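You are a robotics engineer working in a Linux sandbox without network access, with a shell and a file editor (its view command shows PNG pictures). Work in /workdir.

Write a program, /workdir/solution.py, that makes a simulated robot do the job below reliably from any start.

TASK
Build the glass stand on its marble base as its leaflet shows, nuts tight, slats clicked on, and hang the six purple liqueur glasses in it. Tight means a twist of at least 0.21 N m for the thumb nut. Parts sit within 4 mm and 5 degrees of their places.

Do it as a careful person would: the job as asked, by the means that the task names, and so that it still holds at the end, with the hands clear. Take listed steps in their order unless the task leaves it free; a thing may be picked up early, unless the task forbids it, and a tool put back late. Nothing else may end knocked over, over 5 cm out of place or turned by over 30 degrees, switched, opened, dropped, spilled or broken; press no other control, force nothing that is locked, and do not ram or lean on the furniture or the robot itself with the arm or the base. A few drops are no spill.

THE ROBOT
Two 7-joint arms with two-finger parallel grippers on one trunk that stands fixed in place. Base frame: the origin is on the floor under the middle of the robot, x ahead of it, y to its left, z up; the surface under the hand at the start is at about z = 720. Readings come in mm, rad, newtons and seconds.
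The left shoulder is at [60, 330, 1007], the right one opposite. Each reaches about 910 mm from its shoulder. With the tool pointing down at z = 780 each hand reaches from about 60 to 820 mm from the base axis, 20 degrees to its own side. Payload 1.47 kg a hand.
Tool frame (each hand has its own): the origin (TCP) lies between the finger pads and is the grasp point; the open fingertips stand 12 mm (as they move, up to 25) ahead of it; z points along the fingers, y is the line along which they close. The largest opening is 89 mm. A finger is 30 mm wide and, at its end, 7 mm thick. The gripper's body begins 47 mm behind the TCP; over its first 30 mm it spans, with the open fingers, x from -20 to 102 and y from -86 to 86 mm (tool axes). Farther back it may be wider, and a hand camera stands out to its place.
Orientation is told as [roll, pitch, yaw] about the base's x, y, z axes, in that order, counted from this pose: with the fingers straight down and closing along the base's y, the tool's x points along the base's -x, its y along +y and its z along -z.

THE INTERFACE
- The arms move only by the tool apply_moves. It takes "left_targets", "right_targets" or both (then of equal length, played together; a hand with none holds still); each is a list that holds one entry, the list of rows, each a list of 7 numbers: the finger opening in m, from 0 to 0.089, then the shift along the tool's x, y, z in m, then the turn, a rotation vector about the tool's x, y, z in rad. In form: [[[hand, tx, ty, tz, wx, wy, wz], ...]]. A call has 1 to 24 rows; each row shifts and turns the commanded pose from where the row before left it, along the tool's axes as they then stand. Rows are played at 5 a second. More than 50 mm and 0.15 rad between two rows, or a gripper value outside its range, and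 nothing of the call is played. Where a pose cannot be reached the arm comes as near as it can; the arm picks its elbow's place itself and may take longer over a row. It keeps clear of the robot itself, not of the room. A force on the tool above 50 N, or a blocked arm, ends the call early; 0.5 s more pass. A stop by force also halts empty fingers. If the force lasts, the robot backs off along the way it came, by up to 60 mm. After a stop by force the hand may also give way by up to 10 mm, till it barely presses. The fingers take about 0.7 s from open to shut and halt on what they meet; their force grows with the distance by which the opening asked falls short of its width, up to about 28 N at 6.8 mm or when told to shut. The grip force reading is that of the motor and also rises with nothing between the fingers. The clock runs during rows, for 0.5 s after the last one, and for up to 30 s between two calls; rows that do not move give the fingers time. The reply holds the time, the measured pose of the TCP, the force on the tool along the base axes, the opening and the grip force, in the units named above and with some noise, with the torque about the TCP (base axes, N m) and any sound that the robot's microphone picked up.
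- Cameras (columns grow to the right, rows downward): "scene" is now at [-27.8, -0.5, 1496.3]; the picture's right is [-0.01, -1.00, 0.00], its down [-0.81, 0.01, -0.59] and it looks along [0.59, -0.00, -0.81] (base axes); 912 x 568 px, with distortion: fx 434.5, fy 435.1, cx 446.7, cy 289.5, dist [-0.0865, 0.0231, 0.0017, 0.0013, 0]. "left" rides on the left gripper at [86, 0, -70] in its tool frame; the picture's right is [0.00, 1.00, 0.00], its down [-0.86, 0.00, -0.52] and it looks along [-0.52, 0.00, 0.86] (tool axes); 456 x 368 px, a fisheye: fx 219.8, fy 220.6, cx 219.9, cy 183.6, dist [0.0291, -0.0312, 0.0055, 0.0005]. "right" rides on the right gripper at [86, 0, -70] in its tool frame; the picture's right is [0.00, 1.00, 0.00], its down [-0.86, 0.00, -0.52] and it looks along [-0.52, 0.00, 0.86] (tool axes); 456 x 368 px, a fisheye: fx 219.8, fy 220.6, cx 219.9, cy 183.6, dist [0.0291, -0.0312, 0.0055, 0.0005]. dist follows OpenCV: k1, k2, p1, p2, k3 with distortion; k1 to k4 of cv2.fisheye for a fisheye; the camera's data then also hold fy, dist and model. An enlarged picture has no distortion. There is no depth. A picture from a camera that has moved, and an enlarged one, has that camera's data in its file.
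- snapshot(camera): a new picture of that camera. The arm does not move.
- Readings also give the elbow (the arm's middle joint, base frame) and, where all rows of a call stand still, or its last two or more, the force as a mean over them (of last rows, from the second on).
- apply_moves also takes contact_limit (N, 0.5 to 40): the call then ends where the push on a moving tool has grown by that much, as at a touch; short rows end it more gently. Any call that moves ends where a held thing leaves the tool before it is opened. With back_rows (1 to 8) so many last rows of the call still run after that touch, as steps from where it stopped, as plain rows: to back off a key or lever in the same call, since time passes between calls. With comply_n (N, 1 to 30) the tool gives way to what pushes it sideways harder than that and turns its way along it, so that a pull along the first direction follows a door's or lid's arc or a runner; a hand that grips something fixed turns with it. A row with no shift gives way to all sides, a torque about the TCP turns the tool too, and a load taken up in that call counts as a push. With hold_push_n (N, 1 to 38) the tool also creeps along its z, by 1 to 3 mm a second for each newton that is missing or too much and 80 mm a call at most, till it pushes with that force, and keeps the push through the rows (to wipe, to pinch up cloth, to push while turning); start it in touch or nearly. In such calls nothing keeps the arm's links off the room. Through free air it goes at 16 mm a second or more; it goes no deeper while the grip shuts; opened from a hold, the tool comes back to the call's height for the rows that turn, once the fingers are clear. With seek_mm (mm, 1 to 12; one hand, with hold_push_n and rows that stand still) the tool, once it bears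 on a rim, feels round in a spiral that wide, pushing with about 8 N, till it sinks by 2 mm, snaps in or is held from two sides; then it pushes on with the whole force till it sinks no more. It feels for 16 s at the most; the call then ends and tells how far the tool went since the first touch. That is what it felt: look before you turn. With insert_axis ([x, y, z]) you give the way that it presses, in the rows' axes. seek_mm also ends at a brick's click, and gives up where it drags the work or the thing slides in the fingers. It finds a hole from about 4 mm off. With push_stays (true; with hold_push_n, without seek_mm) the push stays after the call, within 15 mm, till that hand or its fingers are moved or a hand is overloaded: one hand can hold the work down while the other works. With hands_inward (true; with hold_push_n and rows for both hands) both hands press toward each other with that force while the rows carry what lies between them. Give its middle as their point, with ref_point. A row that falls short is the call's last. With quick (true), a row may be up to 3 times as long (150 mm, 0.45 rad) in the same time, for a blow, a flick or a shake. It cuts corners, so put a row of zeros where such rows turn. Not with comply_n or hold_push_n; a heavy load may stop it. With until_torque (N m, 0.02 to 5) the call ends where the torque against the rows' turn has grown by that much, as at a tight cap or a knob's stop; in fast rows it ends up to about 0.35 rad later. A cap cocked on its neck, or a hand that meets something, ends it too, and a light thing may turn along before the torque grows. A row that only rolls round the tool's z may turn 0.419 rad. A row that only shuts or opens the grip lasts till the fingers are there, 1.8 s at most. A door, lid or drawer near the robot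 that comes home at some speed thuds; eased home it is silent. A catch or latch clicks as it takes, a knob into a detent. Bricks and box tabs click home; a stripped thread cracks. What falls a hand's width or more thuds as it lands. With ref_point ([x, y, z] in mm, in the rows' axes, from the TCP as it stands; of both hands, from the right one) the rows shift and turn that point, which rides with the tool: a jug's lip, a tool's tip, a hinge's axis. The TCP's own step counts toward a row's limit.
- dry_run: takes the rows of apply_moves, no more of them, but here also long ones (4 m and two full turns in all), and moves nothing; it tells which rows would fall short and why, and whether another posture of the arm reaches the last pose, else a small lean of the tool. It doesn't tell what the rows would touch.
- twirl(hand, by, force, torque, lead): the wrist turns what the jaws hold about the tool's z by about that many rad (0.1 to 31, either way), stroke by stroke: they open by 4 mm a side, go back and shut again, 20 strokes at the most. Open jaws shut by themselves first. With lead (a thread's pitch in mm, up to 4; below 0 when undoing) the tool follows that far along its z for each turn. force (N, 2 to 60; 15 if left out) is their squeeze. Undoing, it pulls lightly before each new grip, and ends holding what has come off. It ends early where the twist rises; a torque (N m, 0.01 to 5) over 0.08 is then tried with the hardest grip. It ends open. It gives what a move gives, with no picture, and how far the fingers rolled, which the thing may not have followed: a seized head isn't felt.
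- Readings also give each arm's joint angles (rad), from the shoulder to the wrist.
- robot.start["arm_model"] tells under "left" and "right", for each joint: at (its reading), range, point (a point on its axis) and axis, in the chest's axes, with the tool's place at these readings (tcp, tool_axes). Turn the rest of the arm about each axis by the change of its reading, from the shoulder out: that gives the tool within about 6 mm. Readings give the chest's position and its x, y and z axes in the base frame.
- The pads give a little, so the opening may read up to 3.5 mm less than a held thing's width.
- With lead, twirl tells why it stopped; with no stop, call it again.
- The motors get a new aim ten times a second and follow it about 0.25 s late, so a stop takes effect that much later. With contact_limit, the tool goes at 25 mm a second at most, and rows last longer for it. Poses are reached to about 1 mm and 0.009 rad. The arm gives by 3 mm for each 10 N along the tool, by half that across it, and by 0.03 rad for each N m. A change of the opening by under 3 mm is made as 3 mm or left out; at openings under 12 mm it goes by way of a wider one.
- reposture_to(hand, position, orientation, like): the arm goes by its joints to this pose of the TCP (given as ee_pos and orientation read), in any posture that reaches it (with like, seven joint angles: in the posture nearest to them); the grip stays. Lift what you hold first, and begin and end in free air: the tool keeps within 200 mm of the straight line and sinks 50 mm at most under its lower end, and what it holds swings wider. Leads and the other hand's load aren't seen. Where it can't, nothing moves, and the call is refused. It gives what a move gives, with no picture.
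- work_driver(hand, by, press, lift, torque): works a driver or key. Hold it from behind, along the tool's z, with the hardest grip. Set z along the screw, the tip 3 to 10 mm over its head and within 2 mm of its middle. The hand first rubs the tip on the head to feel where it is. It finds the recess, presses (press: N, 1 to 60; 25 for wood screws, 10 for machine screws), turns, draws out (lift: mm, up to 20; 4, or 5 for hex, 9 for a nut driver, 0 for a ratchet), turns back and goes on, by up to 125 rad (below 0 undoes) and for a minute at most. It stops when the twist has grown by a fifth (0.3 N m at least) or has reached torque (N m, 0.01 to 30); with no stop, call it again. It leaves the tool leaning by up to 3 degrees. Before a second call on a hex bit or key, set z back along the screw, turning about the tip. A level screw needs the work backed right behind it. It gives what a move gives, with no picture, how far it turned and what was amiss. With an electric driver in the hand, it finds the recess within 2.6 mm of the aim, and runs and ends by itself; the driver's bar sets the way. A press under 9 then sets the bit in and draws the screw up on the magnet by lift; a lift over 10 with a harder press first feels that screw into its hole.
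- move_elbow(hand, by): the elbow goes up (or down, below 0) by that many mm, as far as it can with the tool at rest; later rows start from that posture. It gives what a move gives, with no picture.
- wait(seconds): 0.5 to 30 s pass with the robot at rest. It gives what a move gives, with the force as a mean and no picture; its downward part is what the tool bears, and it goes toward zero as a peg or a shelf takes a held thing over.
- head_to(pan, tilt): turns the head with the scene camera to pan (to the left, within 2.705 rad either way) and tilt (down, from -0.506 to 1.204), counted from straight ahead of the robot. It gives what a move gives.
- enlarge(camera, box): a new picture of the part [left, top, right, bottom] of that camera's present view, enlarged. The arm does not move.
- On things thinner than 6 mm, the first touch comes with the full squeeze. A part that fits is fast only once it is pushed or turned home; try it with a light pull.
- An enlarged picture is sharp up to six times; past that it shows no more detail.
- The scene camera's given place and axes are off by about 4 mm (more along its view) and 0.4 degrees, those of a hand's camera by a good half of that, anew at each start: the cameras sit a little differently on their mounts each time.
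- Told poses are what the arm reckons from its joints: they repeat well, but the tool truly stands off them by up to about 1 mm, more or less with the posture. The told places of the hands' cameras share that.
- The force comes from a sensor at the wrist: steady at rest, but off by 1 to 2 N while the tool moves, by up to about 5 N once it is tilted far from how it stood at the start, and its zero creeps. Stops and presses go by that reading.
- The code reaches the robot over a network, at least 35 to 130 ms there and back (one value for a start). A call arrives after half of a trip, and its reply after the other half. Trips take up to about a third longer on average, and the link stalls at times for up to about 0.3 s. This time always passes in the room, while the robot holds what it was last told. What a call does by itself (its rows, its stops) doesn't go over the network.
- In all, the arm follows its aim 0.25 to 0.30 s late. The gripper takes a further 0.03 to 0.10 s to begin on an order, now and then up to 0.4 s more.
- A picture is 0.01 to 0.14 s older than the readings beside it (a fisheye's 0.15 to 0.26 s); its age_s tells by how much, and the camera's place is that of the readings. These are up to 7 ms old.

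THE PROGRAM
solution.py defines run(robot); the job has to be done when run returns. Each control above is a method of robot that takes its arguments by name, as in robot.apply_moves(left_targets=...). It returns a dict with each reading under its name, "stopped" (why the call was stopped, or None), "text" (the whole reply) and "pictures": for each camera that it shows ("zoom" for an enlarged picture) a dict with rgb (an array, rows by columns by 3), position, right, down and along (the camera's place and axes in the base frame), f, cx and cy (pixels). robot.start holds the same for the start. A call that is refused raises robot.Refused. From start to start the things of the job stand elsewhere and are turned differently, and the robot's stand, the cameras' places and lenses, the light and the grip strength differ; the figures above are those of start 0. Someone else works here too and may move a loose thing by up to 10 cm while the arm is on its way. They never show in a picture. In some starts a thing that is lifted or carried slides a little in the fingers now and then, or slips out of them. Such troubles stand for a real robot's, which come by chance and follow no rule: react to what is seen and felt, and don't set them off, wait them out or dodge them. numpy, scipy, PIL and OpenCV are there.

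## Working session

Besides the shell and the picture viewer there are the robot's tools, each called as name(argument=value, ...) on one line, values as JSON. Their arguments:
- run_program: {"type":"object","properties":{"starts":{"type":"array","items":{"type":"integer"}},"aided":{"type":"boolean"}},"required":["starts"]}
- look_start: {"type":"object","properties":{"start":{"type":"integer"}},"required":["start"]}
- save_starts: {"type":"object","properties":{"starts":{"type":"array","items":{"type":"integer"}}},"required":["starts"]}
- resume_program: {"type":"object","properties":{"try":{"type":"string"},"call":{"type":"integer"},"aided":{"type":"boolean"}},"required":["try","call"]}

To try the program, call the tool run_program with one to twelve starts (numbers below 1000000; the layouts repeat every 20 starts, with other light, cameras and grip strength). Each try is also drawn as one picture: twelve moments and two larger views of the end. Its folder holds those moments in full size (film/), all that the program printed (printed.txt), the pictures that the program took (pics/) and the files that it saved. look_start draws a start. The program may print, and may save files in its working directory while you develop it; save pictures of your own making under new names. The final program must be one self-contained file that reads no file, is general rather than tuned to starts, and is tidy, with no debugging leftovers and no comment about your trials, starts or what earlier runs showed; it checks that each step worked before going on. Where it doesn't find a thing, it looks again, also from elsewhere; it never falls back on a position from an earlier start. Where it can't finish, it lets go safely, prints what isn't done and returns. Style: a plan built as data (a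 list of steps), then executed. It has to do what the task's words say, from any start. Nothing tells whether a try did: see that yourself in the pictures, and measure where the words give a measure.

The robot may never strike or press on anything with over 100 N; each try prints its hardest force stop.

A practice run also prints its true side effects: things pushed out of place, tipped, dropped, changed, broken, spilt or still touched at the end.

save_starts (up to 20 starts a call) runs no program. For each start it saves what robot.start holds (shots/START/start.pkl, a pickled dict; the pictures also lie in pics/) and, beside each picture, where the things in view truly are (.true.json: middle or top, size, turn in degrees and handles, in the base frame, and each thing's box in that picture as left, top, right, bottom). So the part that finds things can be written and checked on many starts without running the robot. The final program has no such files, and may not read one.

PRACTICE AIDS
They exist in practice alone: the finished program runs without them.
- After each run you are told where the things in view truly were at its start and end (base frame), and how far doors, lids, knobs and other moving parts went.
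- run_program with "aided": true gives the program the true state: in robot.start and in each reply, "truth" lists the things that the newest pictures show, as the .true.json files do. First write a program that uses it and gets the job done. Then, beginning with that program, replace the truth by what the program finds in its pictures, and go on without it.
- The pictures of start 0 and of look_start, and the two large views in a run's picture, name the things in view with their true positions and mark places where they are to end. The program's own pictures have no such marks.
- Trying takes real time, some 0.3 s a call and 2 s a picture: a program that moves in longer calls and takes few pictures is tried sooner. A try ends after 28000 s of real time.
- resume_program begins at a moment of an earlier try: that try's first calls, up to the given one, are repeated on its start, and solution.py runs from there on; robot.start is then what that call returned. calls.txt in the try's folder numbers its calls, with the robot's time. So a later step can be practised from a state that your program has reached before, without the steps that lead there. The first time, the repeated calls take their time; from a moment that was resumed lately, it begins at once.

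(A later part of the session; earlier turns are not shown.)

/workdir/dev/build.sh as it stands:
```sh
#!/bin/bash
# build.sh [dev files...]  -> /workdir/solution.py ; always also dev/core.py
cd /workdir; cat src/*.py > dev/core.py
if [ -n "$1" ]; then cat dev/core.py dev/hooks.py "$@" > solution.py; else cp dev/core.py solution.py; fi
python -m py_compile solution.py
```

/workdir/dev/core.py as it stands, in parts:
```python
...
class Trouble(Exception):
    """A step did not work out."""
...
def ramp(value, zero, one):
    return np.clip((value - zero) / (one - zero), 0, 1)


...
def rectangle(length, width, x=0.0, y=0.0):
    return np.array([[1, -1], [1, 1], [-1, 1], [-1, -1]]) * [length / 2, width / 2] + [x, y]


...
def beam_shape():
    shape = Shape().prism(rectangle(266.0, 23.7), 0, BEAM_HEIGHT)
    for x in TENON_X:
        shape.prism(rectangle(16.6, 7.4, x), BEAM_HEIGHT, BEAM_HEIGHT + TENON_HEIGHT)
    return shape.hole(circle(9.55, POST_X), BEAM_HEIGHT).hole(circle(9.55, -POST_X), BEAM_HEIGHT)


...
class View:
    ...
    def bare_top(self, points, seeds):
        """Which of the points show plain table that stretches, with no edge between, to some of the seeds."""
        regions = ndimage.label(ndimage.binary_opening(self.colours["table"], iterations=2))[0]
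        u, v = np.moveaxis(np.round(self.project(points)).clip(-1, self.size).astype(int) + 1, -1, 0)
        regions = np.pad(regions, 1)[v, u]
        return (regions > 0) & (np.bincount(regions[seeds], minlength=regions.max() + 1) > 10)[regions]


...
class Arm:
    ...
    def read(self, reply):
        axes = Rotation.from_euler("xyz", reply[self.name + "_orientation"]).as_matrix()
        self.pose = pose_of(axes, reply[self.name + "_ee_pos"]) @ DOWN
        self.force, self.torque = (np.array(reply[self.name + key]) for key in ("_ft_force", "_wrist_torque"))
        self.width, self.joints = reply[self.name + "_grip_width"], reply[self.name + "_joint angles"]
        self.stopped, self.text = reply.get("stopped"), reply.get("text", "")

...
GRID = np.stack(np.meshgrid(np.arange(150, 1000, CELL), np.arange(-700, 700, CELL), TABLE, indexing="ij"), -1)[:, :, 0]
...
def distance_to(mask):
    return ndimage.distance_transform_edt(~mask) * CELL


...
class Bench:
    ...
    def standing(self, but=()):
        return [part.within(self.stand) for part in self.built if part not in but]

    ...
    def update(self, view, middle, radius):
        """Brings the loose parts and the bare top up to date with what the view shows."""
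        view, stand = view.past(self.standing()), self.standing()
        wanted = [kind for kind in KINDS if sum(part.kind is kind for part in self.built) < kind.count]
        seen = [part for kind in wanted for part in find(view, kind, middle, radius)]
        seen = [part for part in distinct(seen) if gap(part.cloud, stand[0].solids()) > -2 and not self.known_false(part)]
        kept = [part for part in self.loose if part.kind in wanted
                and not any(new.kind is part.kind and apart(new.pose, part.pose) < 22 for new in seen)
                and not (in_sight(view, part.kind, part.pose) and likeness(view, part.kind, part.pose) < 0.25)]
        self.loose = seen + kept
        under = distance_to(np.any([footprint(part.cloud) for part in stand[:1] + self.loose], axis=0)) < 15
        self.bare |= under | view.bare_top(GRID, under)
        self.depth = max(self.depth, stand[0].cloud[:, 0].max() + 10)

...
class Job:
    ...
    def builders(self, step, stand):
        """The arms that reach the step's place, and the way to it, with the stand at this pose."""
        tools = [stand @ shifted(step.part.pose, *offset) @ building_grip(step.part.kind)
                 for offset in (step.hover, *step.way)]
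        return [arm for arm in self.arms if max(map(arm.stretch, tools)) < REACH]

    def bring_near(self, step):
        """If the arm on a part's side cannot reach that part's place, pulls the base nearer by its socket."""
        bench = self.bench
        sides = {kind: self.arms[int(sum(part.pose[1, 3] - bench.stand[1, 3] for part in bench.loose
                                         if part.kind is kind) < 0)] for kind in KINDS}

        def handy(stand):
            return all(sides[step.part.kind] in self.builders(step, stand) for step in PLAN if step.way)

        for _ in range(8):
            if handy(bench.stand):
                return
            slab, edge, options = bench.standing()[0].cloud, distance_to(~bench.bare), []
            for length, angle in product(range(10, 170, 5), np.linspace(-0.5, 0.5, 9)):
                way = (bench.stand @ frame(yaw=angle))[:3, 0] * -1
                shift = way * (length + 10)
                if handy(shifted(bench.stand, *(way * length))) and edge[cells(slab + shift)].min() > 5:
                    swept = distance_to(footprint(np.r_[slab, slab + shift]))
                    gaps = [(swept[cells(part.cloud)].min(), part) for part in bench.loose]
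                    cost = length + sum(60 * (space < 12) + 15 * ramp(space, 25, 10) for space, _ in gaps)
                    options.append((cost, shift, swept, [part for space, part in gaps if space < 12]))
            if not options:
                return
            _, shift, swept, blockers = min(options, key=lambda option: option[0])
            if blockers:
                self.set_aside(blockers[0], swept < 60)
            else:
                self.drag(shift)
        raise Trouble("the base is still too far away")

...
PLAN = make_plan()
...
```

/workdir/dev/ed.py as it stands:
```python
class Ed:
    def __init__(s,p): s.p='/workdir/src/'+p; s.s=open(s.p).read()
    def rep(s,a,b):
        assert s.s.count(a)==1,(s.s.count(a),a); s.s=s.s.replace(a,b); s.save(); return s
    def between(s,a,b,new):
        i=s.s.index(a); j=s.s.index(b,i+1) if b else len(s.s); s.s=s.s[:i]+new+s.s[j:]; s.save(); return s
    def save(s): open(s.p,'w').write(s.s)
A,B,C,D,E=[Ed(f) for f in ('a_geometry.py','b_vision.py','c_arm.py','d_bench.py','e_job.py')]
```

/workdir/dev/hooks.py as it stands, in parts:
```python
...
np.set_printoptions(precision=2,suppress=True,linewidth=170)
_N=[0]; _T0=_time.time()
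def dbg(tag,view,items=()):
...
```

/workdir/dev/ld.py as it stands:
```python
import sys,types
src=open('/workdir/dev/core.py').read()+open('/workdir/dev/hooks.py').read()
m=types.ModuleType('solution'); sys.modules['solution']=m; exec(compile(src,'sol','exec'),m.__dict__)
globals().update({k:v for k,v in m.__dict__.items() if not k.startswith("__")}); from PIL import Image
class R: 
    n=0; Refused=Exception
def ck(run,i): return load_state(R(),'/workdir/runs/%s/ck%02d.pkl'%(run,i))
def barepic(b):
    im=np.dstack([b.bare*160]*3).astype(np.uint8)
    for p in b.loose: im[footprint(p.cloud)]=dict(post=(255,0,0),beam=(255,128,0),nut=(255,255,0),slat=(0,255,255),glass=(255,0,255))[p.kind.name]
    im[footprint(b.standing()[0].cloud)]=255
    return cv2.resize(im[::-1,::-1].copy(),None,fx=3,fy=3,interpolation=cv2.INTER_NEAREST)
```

View /workdir/view/a.png

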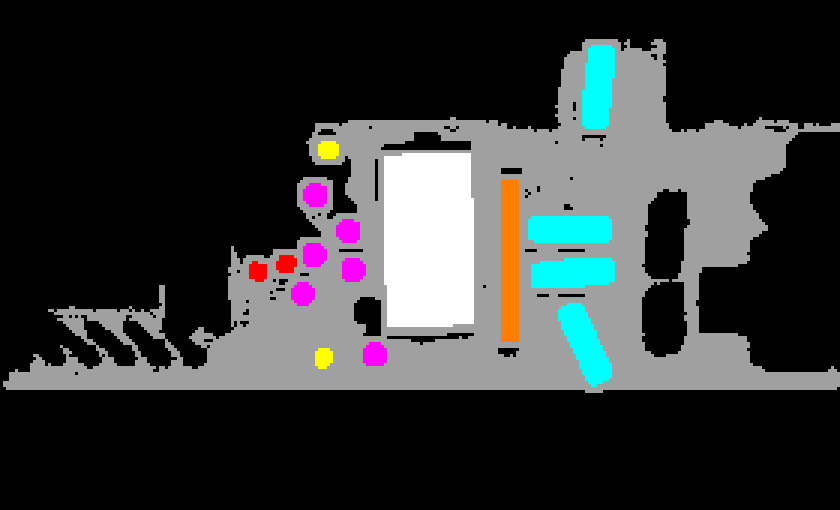

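View /workdir/runs/017_start30/d003_update.jpg

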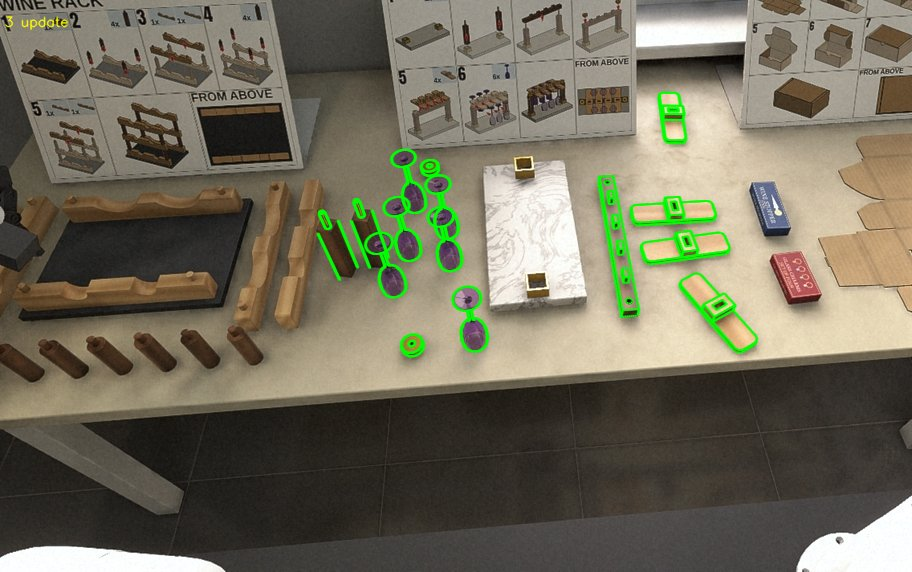

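```bash
cd /workdir/dev; cat > p.py <<'E'
from ed import *
A.rep("rectangle(266.0, 23.7)","rectangle(266.0, 24.0)")
D.rep("        self.bare |= under | view.bare_top(GRID, under)\n","        self.bare = ndimage.binary_closing(self.bare | under | view.bare_top(GRID, under), np.ones((3, 3)))\n")
E.rep("            slab, edge, options = bench.standing()[0].cloud, distance_to(~bench.bare), []\n","            slab, edge, options = bench.standing()[0].cloud, distance_to(~ndimage.binary_fill_holes(bench.bare)), []\n")
E.rep("""                    cost = length + sum(60 * (space < 12) + 15 * ramp(space, 25, 10) for space, _ in gaps)
""","""                    cost = length + sum(60 * (space < 12) + 15 * ramp(space, 25, 10) for space, _ in gaps)
                    cost += (swept[~bench.bare] < 5).sum()
""")
E.rep("""            if not options:
                return
""","""            if not options:
                break
""")
E.rep("""        raise Trouble("the base is still too far away")""","""        if not all(self.builders(step, bench.stand) for step in PLAN if step.way):
            raise Trouble("the base is still too far away")""")
s=open('hooks.py').read()
s=s.replace("_N=[0]; _T0","""import builtins as _b
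def print(*a,**k):
    with open('log.txt','a') as f: _b.print(*a,file=f)
    if not str(a[0]).startswith((' ','STEP')): _b.print(*a,flush=True)
_N=[0]; _T0""")
open('hooks.py','w').write(s)
E
python p.py; sed -i 's/^class R: /from builtins import print\nclass R:/' ld.py; ./build.sh dev/none.py
```

```text
(no output)
```

run_program(starts=[28,30,22,29,31,33])

```text
start 28: the program ran to its end; ended at 741 s after 352 calls; force stops 0; side effects: none; picture: runs/019_start28/film.png
truly, at the start (base frame, mm): 
truly, at the end (base frame, mm): 
Trying to stand the near post in its socket: no loose post is to be seen.
Trying to stand the near post in its socket: no loose post is to be seen.
Trying to stand the near post in its socket: no loose post is to be seen.
Trying to stand the near post in its socket: no loose post is to be seen.
Trying to stand the near post in its socket: no loose post is to be seen.
Not done: stand the near post in its socket; lay the beam on the studs; set the far nut on its stud; tighten the far nut; set the near nut on its stud; tighten the near nut; click on slat 1; click on slat 2; click on slat 3; click on slat 4; hang glass 1 on the right; hang glass 2 on the right; hang glass 3 on the right; hang glass 1 on the left; hang glass 2 on the left; hang glass 3 on the left; check the glasses.
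END call 352 t 741 real 849

start 30: the program ran to its end; ended at 457 s after 241 calls; force stops 0; side effects: none; picture: runs/019_start30/film.png
truly, at the start (base frame, mm): 
truly, at the end (base frame, mm): 
Trying to stand the far post in its socket: it does not go in.
Trying to stand the far post in its socket: it does not go in.
Trying to stand the far post in its socket: something is in the way.
Trying to stand the far post in its socket: it does not go in.
Trying to stand the far post in its socket: it does not go in.
Not done: stand the far post in its socket; stand the near post in its socket; lay the beam on the studs; set the far nut on its stud; tighten the far nut; set the near nut on its stud; tighten the near nut; click on slat 1; click on slat 2; click on slat 3; click on slat 4; hang glass 1 on the right; hang glass 2 on the right; hang glass 3 on the right; hang glass 1 on the left; hang glass 2 on the left; hang glass 3 on the left; check the glasses.
END call 241 t 457 real 565

start 22: the program ran to its end; ended at 868 s after 497 calls; force stops 0; side effects: none; picture: runs/019_start22/film.png
truly, at the start (base frame, mm): 
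truly, at the end (base frame, mm): 
Trying to set the near nut on its stud: no loose nut is to be seen.
Trying to set the near nut on its stud: no loose nut is to be seen.
Trying to set the near nut on its stud: no loose nut is to be seen.
Trying to set the near nut on its stud: no loose nut is to be seen.
Trying to set the near nut on its stud: no loose nut is to be seen.
Not done: set the near nut on its stud; tighten the near nut; click on slat 1; click on slat 2; click on slat 3; click on slat 4; hang glass 1 on the right; hang glass 2 on the right; hang glass 3 on the right; hang glass 1 on the left; hang glass 2 on the left; hang glass 3 on the left; check the glasses.
END call 497 t 868 real 906

start 29: the program ran to its end; ended at 1842 s after 1002 calls; force stops 1, the hardest at 52 N; side effects: none; picture: runs/019_start29/film.png
truly, at the start (base frame, mm): 
truly, at the end (base frame, mm): marble base middle [478.0, 14.0, 740.0], turned -90.0 degrees; square post middle [360.0, 13.0, 811.0], turned 179.0 degrees; square post middle [596.0, 15.0, 811.0], turned -180.0 degrees; cross beam middle [477.0, 14.0, 868.0], turned -89.0 degrees; purple liqueur glass middle [425.0, 61.0, 826.0], turned -129.0 degrees; purple liqueur glass middle [529.0, -32.0, 826.0], turned -89.0 degrees; purple liqueur glass middle [477.0, -33.0, 826.0], turned -172.0 degrees; purple liqueur glass middle [425.0, -34.0, 826.0], turned -148.0 degrees; purple liqueur glass middle [528.0, 62.0, 826.0], turned -152.0 degrees; purple liqueur glass middle [477.0, 60.0, 826.0], turned -157.0 degrees; thumb nut middle [360.0, 13.0, 877.0], turned -59.0 degrees; thumb nut middle [596.0, 15.0, 877.0], turned -26.0 degrees; hanger slat middle [399.0, 13.0, 881.0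], turned -89.0 degrees; hanger slat middle [555.0, 15.0, 881.0], turned -89.0 degrees; hanger slat middle [451.0, 14.0, 881.0], turned 91.0 degrees; hanger slat middle [503.0, 15.0, 881.0], turned 91.0 degrees
Trying to set the near nut on its stud: its place is not to be made out.
Trying to set the near nut on its stud: its place is not to be made out.
Trying to set the near nut on its stud: its place is not to be made out.
Trying to set the near nut on its stud: its place is not to be made out.
Trying to tighten the near nut: the nut has not come down tight.
Trying to hang glass 1 on the right: it does not go in.
Trying to hang glass 1 on the right: it does not go in.
Trying to hang glass 1 on the right: it does not go in.
Trying to hang glass 1 on the left: it does not go in.
Not sure of the step to hang glass 1 on the right.
The stand is built and the six glasses hang in it.
END call 1002 t 1842 real 2111

start 31: the program ran to its end; ended at 727 s after 374 calls; force stops 0; side effects: none; picture: runs/019_start31/film.png
truly, at the start (base frame, mm): 
truly, at the end (base frame, mm): 
Trying to set the near nut on its stud: its place is not to be made out.
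Trying to set the near nut on its stud: its place is not to be made out.
Trying to set the near nut on its stud: its place is not to be made out.
Trying to set the near nut on its stud: its place is not to be made out.
Trying to set the near nut on its stud: its place is not to be made out.
Not done: set the near nut on its stud; tighten the near nut; click on slat 1; click on slat 2; click on slat 3; click on slat 4; hang glass 1 on the right; hang glass 2 on the right; hang glass 3 on the right; hang glass 1 on the left; hang glass 2 on the left; hang glass 3 on the left; check the glasses.
END call 374 t 727 real 858

start 33: the program ran to its end; ended at 824 s after 370 calls; force stops 0; side effects: none; picture: runs/019_start33/film.png
truly, at the start (base frame, mm): 
truly, at the end (base frame, mm): 
Trying to stand the far post in its socket: no loose post is to be seen.
Trying to stand the far post in its socket: no loose post is to be seen.
Trying to stand the far post in its socket: no loose post is to be seen.
Trying to stand the far post in its socket: no loose post is to be seen.
Trying to stand the far post in its socket: no loose post is to be seen.
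Not done: stand the far post in its socket; stand the near post in its socket; lay the beam on the studs; set the far nut on its stud; tighten the far nut; set the near nut on its stud; tighten the near nut; click on slat 1; click on slat 2; click on slat 3; click on slat 4; hang glass 1 on the right; hang glass 2 on the right; hang glass 3 on the right; hang glass 1 on the left; hang glass 2 on the left; hang glass 3 on the left; check the glasses.
END call 370 t 824 real 875
```

```bash
cd /workdir; cut -c1-250 runs/019_start28/log.txt | head -60
```

```text
STEP 0 find the kit  call 0 t 0 real 0
   locate True None -> (456.5 70.5 720.0 | 0.000 0.000 0.020) q0.91 d[1]
   locate True (456.5 70.5 720.0 | 0.000 0.000 0.020) -> (450.6 69.0 720.0 | 0.000 0.000 0.019) q0.94 d[2]
   update d3 b(505,-34)85* g(511,257)98* g(420,260)96* g(356,284)94* g(534,189)93* g(379,188)92* g(462,187)85* n(631,270)86* n(292,237)83* p(500,333)90* p(444,341)66* s(474,-161)96* s(609,-193)94* s(367,-155)85* s(299,-113)76*
   update d4 b(505,-34)84* g(511,257)98* g(420,260)95* g(534,189)94* g(356,284)93* g(379,188)92* g(462,187)85* n(631,270)89* n(292,237)85* p(500,333)88* p(442,340)65* s(474,-161)97* s(610,-193)93* s(367,-155)90* s(299,-113)76*
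   update d5 b(505,-35)83* g(511,257)98* g(420,260)95* g(534,189)93* g(379,188)91* g(356,284)90* g(462,187)86* n(631,270)88* n(292,236)85* p(500,333)90* p(445,342)64* s(474,-161)96* s(367,-155)89* s(299,-113)80* s(610,-193)93
STEP 1 check the hand cameras  call 8 t 12 real 29
   locate True (450.6 69.0 720.0 | 0.000 0.000 0.019) -> (450.9 69.4 720.0 | 0.000 0.000 0.019) q0.96 d[6]
   locate True (451.2 70.6 720.0 | 0.000 0.000 0.019) -> (449.0 71.7 720.0 | 0.000 0.000 0.018) q0.95 d[7]
   cal (450.5 70.3 720.0 | 0.000 0.000 0.020) q0.79 d[8, 9, 10, 11] [(array([ 1.11,  0.74, -1.39]), array([-1.9 ,  0.34, -0.22])), (array([-2.44, -0.05, -0.27]), array([-6.8 ,  1.57,  2.09]))]
STEP 2 bring the base within reach  call 38 t 61 real 67
STEP 3 stand the far post in its socket  call 38 t 61 real 67
      #41 reposture_to {'position': [330.0, -480.0, 1030.0], 'orientation': [0.0, 0.0, -1.3]} [329.4, -480.1, 1030.0] F [-0.1, -0.1, 0.0] w 39.6 |  | 
   update d12 b(505,-35)83 g(376,187)90* g(417,258)89* g(458,186)78* g(529,188)76* g(506,256)63* g(356,284)90 n(624,269)79* n(292,236)85 p(495,332)71* p(446,343)62* s(474,-161)96 s(367,-155)89 s(299,-113)80 s(610,-193)93
   grasp left post (495.0 331.5 720.0 | 0.000 0.000 -0.481) tool (495.0 331.5 829.8 | 0.000 0.000 2.661) room 14.3 play 9 wrist 2.66
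   update d13 b(505,-35)83 g(376,187)92* g(417,258)87* g(458,186)80* g(529,188)75* g(506,256)68* g(356,284)90 n(624,269)79* n(292,236)85 p(445,343)72* p(495,331)72* s(474,-161)96 s(367,-155)89 s(299,-113)80 s(610,-193)93
   grasped False w 33.2
   update d14 b(505,-35)83 g(376,187)91* g(417,258)87* g(458,186)80* g(529,188)73* g(506,256)65* g(356,284)90 n(624,269)79* n(292,236)85 p(495,331)76* p(445,343)63* s(474,-161)96 s(367,-155)89 s(299,-113)80 s(610,-193)93
   grasp left post (495.0 331.0 720.0 | 0.000 0.000 -0.430) tool (495.0 331.0 829.8 | 0.000 0.000 2.712) room 17.6 play 9 wrist 2.71
   update d15 b(505,-35)83 g(376,186)91* g(417,258)86* g(458,186)80* g(529,188)73* g(506,256)66* g(356,284)90 n(624,269)79* n(292,236)85 p(446,343)62* s(474,-161)96 s(367,-155)89 s(299,-113)80 s(610,-193)93
   grasped False w 33.2
   update d16 b(505,-35)83 g(354,282)84* g(418,258)65* g(506,255)63* g(376,186)91 g(458,186)80 g(529,188)73 n(292,236)77* n(624,269)79 p(446,343)88* s(474,-161)96 s(367,-155)89 s(299,-113)80 s(610,-193)93
   grasp left post (445.9 343.1 720.0 | 0.000 0.000 0.355) tool (445.9 343.1 829.8 | 0.000 0.000 0.355) room 25.4 play 9 wrist 0.32
   hold  (-0.5 0.5 110.6 | 0.002 -0.007 -0.004) -> (-2.7 0.1 112.1 | 0.001 0.002 -0.005) q0.87 d17
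   grasped True w 24.0
   hold  (-2.7 0.1 112.1 | 0.001 0.002 -0.005) -> (-0.0 0.2 112.1 | -0.001 0.027 -0.004) q0.97 d18
   locate True (450.5 70.3 720.0 | 0.000 0.000 0.020) -> (451.2 70.9 720.0 | 0.000 0.000 0.020) q0.91 d[19]
   hold  (-0.0 0.2 112.1 | -0.001 0.027 -0.004) -> (0.2 0.0 112.0 | -0.000 0.028 -0.004) q0.94 d20
   aim  (451.2 70.9 720.0 | 0.000 0.000 0.020) -> (450.5 71.0 720.0 | 0.000 0.000 0.020) q0.87 d[21]
      #98 apply_moves {'contact_limit': 4} [565.7, 72.5, 851.2] F [0.2, 0.9, 1.5] w 24.0 | stopped in row 9 (left hand): the force on the tool changed by as much as was asked; the commanded pose now li | 
      #99 apply_moves {'hold_push_n': 12} [566.6, 72.5, 851.0] F [-1.3, 3.4, 10.6] w 24.0 |  | 
   seated  (566.6 72.5 851.0 | 0.005 -0.028 0.018) home (565.6 73.3 852.0 | 0.000 -0.028 0.016)
   measure (568.5 73.4 740.0 | 0.000 0.000 0.020) -> (569.3 73.6 739.6 | 0.004 0.009 0.038) q0.72 d[22]
STEP 4 stand the near post in its socket  call 103 t 171 real 190
   SEARCH post
   update d23 b(505,-35)83 g(377,186)64* g(418,257)59* g(354,284)58* g(505,257)47* g(458,186)80 g(529,188)73 n(291,236)92* s(299,-113)80
   update d24 b(505,-35)83 g(416,258)75* g(457,186)72* g(528,187)71* g(505,256)67* g(377,186)64 g(354,284)58 n(622,268)79* n(291,236)92 s(299,-113)80
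   update d25 b(505,-35)83 g(416,258)75 g(457,186)72 g(528,187)71 g(505,256)67 g(377,186)64 g(354,284)58 n(622,268)79 n(291,236)92 s(297,-110)95* s(364,-152)87* s(469,-158)78*
   update d26 b(501,-32)78* g(416,258)75 g(457,186)72 g(528,187)71 g(505,256)67 g(377,186)64 g(354,284)58 n(622,268)79 n(291,236)92 s(468,-157)98* s(601,-189)83* s(297,-110)95 s(364,-152)87
   update d27 b(501,-32)78 g(378,189)71* g(416,258)75 g(457,186)72 g(528,187)71 g(505,256)67 g(354,284)58 n(290,236)85* n(622,268)79 s(468,-157)98 s(601,-189)83 s(297,-110)95 s(364,-152)87
   update d28 b(501,-32)64* g(416,260)82* g(456,187)80* g(528,189)68* g(504,258)64* g(378,189)71 g(354,284)58 n(621,266)62* n(290,236)85 s(468,-157)98 s(601,-189)83 s(297,-110)95 s(364,-152)87
   update d29 b(501,-32)64 g(354,282)65* g(416,260)82 g(456,187)80 g(528,189)68 g(504,258)64 g(378,189)71 n(291,236)81* n(621,266)62 s(468,-157)98 s(601,-189)83 s(297,-110)95 s(364,-152)87
   update d30 b(501,-32)64 g(505,255)79* g(354,282)65 g(416,260)82 g(456,187)80 g(528,189)68 g(378,189)71 n(623,268)88* n(291,236)81 s(468,-157)98 s(601,-189)83 s(297,-110)95 s(364,-152)87
   update d31 b(501,-32)64 g(505,255)79 g(354,282)65 g(416,260)82 g(456,187)80 g(528,189)68 g(378,189)71 n(623,268)88 n(291,236)81 s(364,-151)91* s(469,-157)76* s(295,-125)56* s(601,-189)83
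   update d32 b(501,-32)64 g(505,255)79 g(354,282)65 g(416,260)82 g(456,187)80 g(528,189)68 g(378,189)71 n(623,268)88 n(291,236)81 s(601,-188)87* s(469,-157)80* s(364,-151)91 s(295,-125)56
Trying to stand the near post in its socket: no loose post is to be seen.
   locate True (450.5 71.0 720.0 | 0.000 0.000 0.020) -> (450.2 68.7 720.0 | 0.000 0.000 0.019) q0.93 d[33]
   locate True (450.2 68.7 720.0 | 0.000 0.000 0.019) -> (450.3 70.0 720.0 | 0.000 0.000 0.016) q0.94 d[34]
   update d35 b(505,-33)84* g(511,258)98* g(421,261)96* g(356,285)94* g(535,190)94* g(379,189)90* g(462,188)86* n(632,271)87* n(292,238)84* s(474,-160)96* s(609,-193)93* s(366,-154)88* s(298,-111)76*
   update d36 b(505,-33)83* g(511,258)98* g(535,190)95* g(421,261)95* g(356,285)93* g(379,189)91* g(462,188)84* n(632,271)87* n(292,238)85* s(474,-160)96* s(609,-192)92* s(366,-154)88* s(298,-111)77*
   update d37 b(505,-33)83* g(511,258)98* g(421,261)96* g(535,190)94* g(356,285)92* g(379,189)92* g(462,188)86* n(632,271)88* n(292,238)84* s(473,-160)95* s(366,-153)90* s(298,-111)79* s(609,-192)92
   SEARCH post
   update d38 b(505,-33)83 g(378,186)64* g(354,284)60* g(418,257)59* g(505,257)48* g(535,190)94 g(462,188)86 n(291,236)91* s(366,-153)90 s(298,-111)79
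   update d39 b(505,-33)83 g(416,258)78* g(457,186)70* g(528,187)70* g(505,255)68* g(378,186)64 g(354,284)60 n(622,267)75* n(291,236)91 s(366,-153)90 s(298,-111)79
   update d40 b(505,-33)83 g(416,258)78 g(457,186)70 g(528,187)70 g(505,255)68 g(378,186)64 g(354,284)60 n(622,267)75 n(291,236)91 s(297,-110)94* s(364,-152)86* s(469,-158)79*
   update d41 b(501,-32)87* g(416,258)78 g(457,186)70 g(528,187)70 g(505,255)68 g(378,186)64 g(354,284)60 n(622,267)75 n(291,236)91 s(468,-157)99* s(601,-189)92* s(297,-110)94 s(364,-152)86
   update d42 b(501,-32)87 g(377,189)71* g(415,258)48* g(457,186)70 g(528,187)70 g(505,255)68 g(354,284)60 n(290,236)81* n(622,267)75 s(468,-157)99 s(601,-189)92 s(297,-110)94 s(364,-152)86
   update d43 b(501,-33)63* g(416,259)79* g(456,186)76* g(528,188)66* g(504,256)63* g(377,189)71 g(354,284)60 n(621,265)65* n(290,236)81 s(468,-157)99 s(601,-189)92 s(297,-110)94 s(364,-152)86
   update d44 b(501,-33)63 g(354,281)66* g(417,257)48* g(456,186)76 g(528,188)66 g(504,256)63 g(377,189)71 n(291,236)82* n(621,265)65 s(468,-157)99 s(601,-189)92 s(297,-110)94 s(364,-152)86
   update d45 b(501,-33)63 g(505,254)81* g(354,281)66 g(417,257)48 g(456,186)76 g(528,188)66 g(377,189)71 n(623,268)91* n(291,236)82 s(468,-157)99 s(601,-189)92 s(297,-110)94 s(364,-152)86
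```

View /workdir/runs/019_start29/film.png

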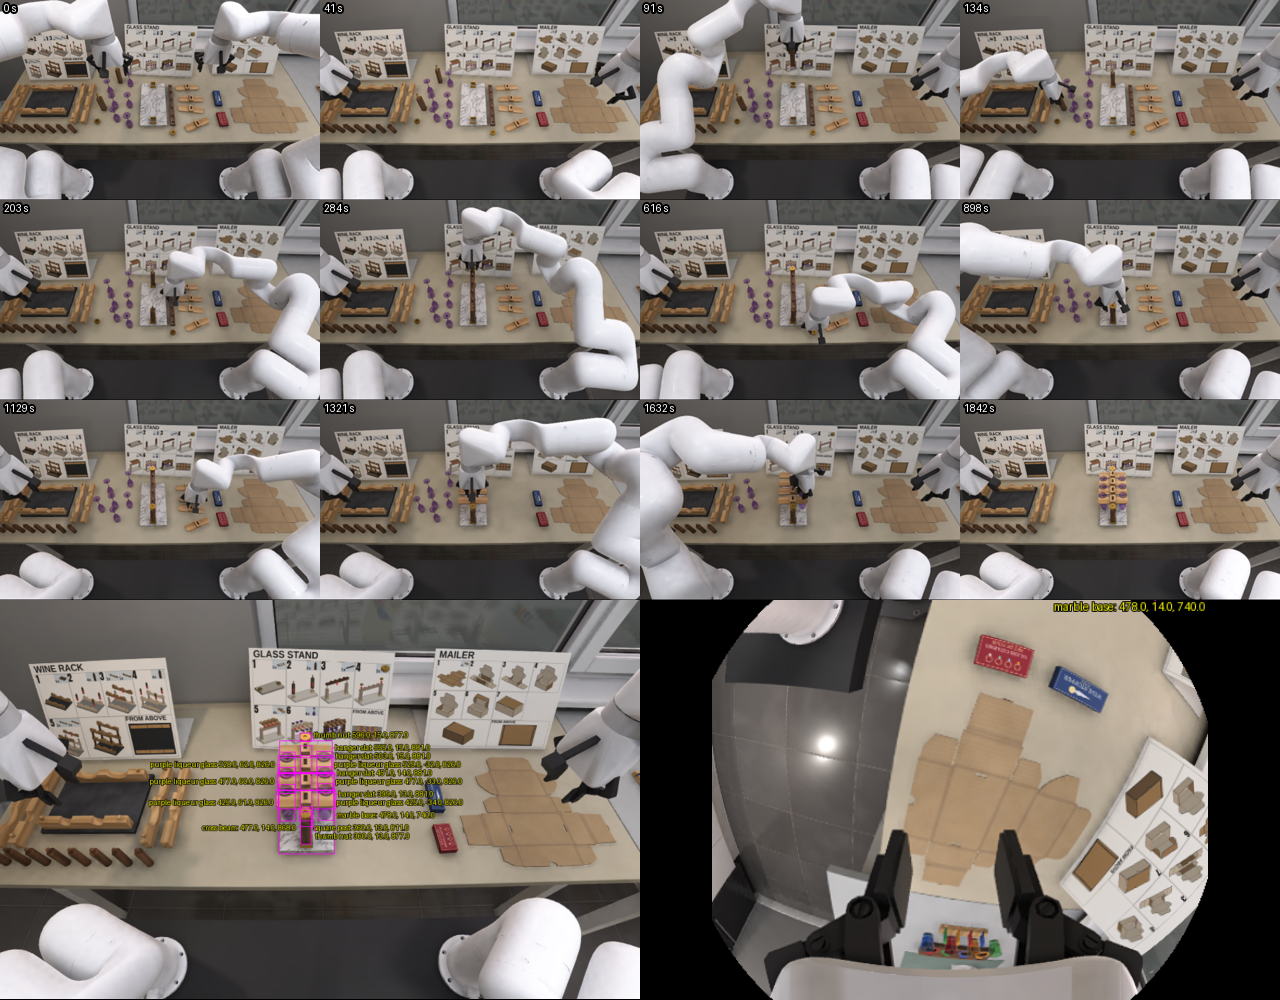

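```bash
cd /workdir; ls runs/019_start28/pics | grep -v json | head -40 | tr '\n' ' '; sed -n 1,70p runs/019_start28/calls.txt | cut -c1-100 | tail -32; cat dev/mont.py dev/cam.py
```

```text
000_left.png 000_right.png 000_scene.png 004_zoom.png 005_zoom.png 006_zoom.png 010_zoom.png 016_zoom.png 020_zoom.png 023_zoom.png 027_zoom.png 036_zoom.png 040_zoom.png 043_zoom.png 047_zoom.png 055_zoom.png 061_zoom.png 065_zoom.png 069_zoom.png 075_zoom.png 079_zoom.png 083_zoom.png 089_zoom.png 102_zoom.png 106_zoom.png 110_zoom.png 126_zoom.png 131_zoom.png 136_zoom.png 142_zoom.png 147_zoom.png 153_zoom.png 157_zoom.png 162_zoom.png 167_zoom.png 172_zoom.png 177_zoom.png 179_zoom.png 180_zoom.png 181_zoom.png 39 61.9 s apply_moves
40 66.7 s apply_moves
41 71.7 s reposture_to
42 74.7 s apply_moves
43 75.5 s apply_moves
44 75.6 s enlarge
45 81.8 s apply_moves
46 82.9 s apply_moves
47 84.6 s apply_moves
48 85.5 s apply_moves
49 85.5 s enlarge
50 87.0 s apply_moves
51 87.8 s apply_moves
52 88.0 s enlarge
53 94.4 s apply_moves
54 95.2 s apply_moves
55 95.3 s enlarge
56 101.8 s apply_moves
57 102.6 s apply_moves
58 104.3 s apply_moves
59 105.2 s apply_moves
60 105.3 s enlarge
61 106.8 s apply_moves
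62 107.6 s apply_moves
63 107.7 s enlarge
64 114.5 s apply_moves
65 115.3 s apply_moves
66 115.4 s enlarge
67 123.4 s apply_moves
68 124.2 s apply_moves
69 125.9 s apply_moves
70 126.8 s apply_moves
import sys
from PIL import Image, ImageDraw
out=sys.argv[1]; cols=int(sys.argv[2]); fs=sys.argv[3:]
scale=1
if fs[0].startswith('x'): scale=float(fs[0][1:]); fs=fs[1:]
ims=[Image.open(f).convert('RGB') for f in fs]
if scale!=1: ims=[i.resize((int(i.width*scale),int(i.height*scale)),Image.LANCZOS) for i in ims]
w=max(i.width for i in ims); h=max(i.height for i in ims)
rows=(len(ims)+cols-1)//cols
W=Image.new('RGB',(w*cols,h*rows))
for k,i in enumerate(ims):
    ImageDraw.Draw(i).text((4,4),'/'.join(fs[k].split('/')[-3::2]),fill=(255,255,0))
    W.paste(i,((k%cols)*w,(k//cols)*h))
W.save(out)
import numpy as np, cv2, json, pickle
from PIL import Image
def load(path):
    p=json.load(open(path.replace('.png','.json')))
    for k in ('position','right','down','along'): p[k]=np.array(p[k],float)
    p['rgb']=np.array(Image.open(path).convert('RGB'))
    return p
def R(p):
    M=np.array([p['right'],p['down'],p['along']],float).T
    u,_,vt=np.linalg.svd(M); return u@vt
def project(p,X):
    X=np.asarray(X,float); c=(X-p['position'])@R(p)
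    x=c[...,0]/c[...,2]; y=c[...,1]/c[...,2]
    m=p.get('model'); d=p.get('dist')
    if m=='fisheye':
        r=np.hypot(c[...,0],c[...,1]); th=np.arctan2(r,c[...,2])
        td=th*(1+d[0]*th**2+d[1]*th**4+d[2]*th**6+d[3]*th**8)
        s=td/np.maximum(r,1e-9); x=c[...,0]*s; y=c[...,1]*s
    elif m=='radial':
        r2=x*x+y*y; k=1+d[0]*r2+d[1]*r2**2+d[4]*r2**3
        x,y=x*k+2*d[2]*x*y+d[3]*(r2+2*x*x), y*k+d[2]*(r2+2*y*y)+2*d[3]*x*y
    return np.stack([p['f']*x+p['cx'],p.get('fy',p['f'])*y+p['cy']],-1)
def ray(p,uv):
    uv=np.asarray(uv,float); K=np.array([[p['f'],0,p['cx']],[0,p.get('fy',p['f']),p['cy']],[0,0,1]])
    q=uv.reshape(-1,1,2); m=p.get('model')
    if m=='fisheye': n=cv2.fisheye.undistortPoints(q,K,np.array(p['dist'],float))
    elif m=='radial': n=cv2.undistortPoints(q,K,np.array(p['dist'],float))
    else: n=(q-[p['cx'],p['cy']])/p['f']
    n=n.reshape(-1,2); d=np.c_[n,np.ones(len(n))]@R(p).T
    d/=np.linalg.norm(d,axis=1,keepdims=True)
    return d.reshape(uv.shape[:-1]+(3,))
def onz(p,uv,z):
    d=ray(p,uv); t=(z-p['position'][2])/d[...,2]
    return p['position']+d*t[...,None]
def tri(obs):
    A=np.zeros((3,3)); b=np.zeros(3)
    for p,uv in obs:
        d=ray(p,uv); M=np.eye(3)-np.outer(d,d); A+=M; b+=M@p['position']
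    X=np.linalg.solve(A,b)
    return X,[float(np.linalg.norm(np.cross(ray(p,uv),X-p['position']))) for p,uv in obs]
def ortho(p,z,x0,x1,y0,y1,res):
    xs=np.arange(x1,x0,-res); ys=np.arange(y1,y0,-res)
    X=np.stack(np.broadcast_arrays(xs[:,None],ys[None,:],z),-1)
    uv=project(p,X).astype(np.float32)
    return cv2.remap(p['rgb'],uv[...,0],uv[...,1],cv2.INTER_CUBIC)
```

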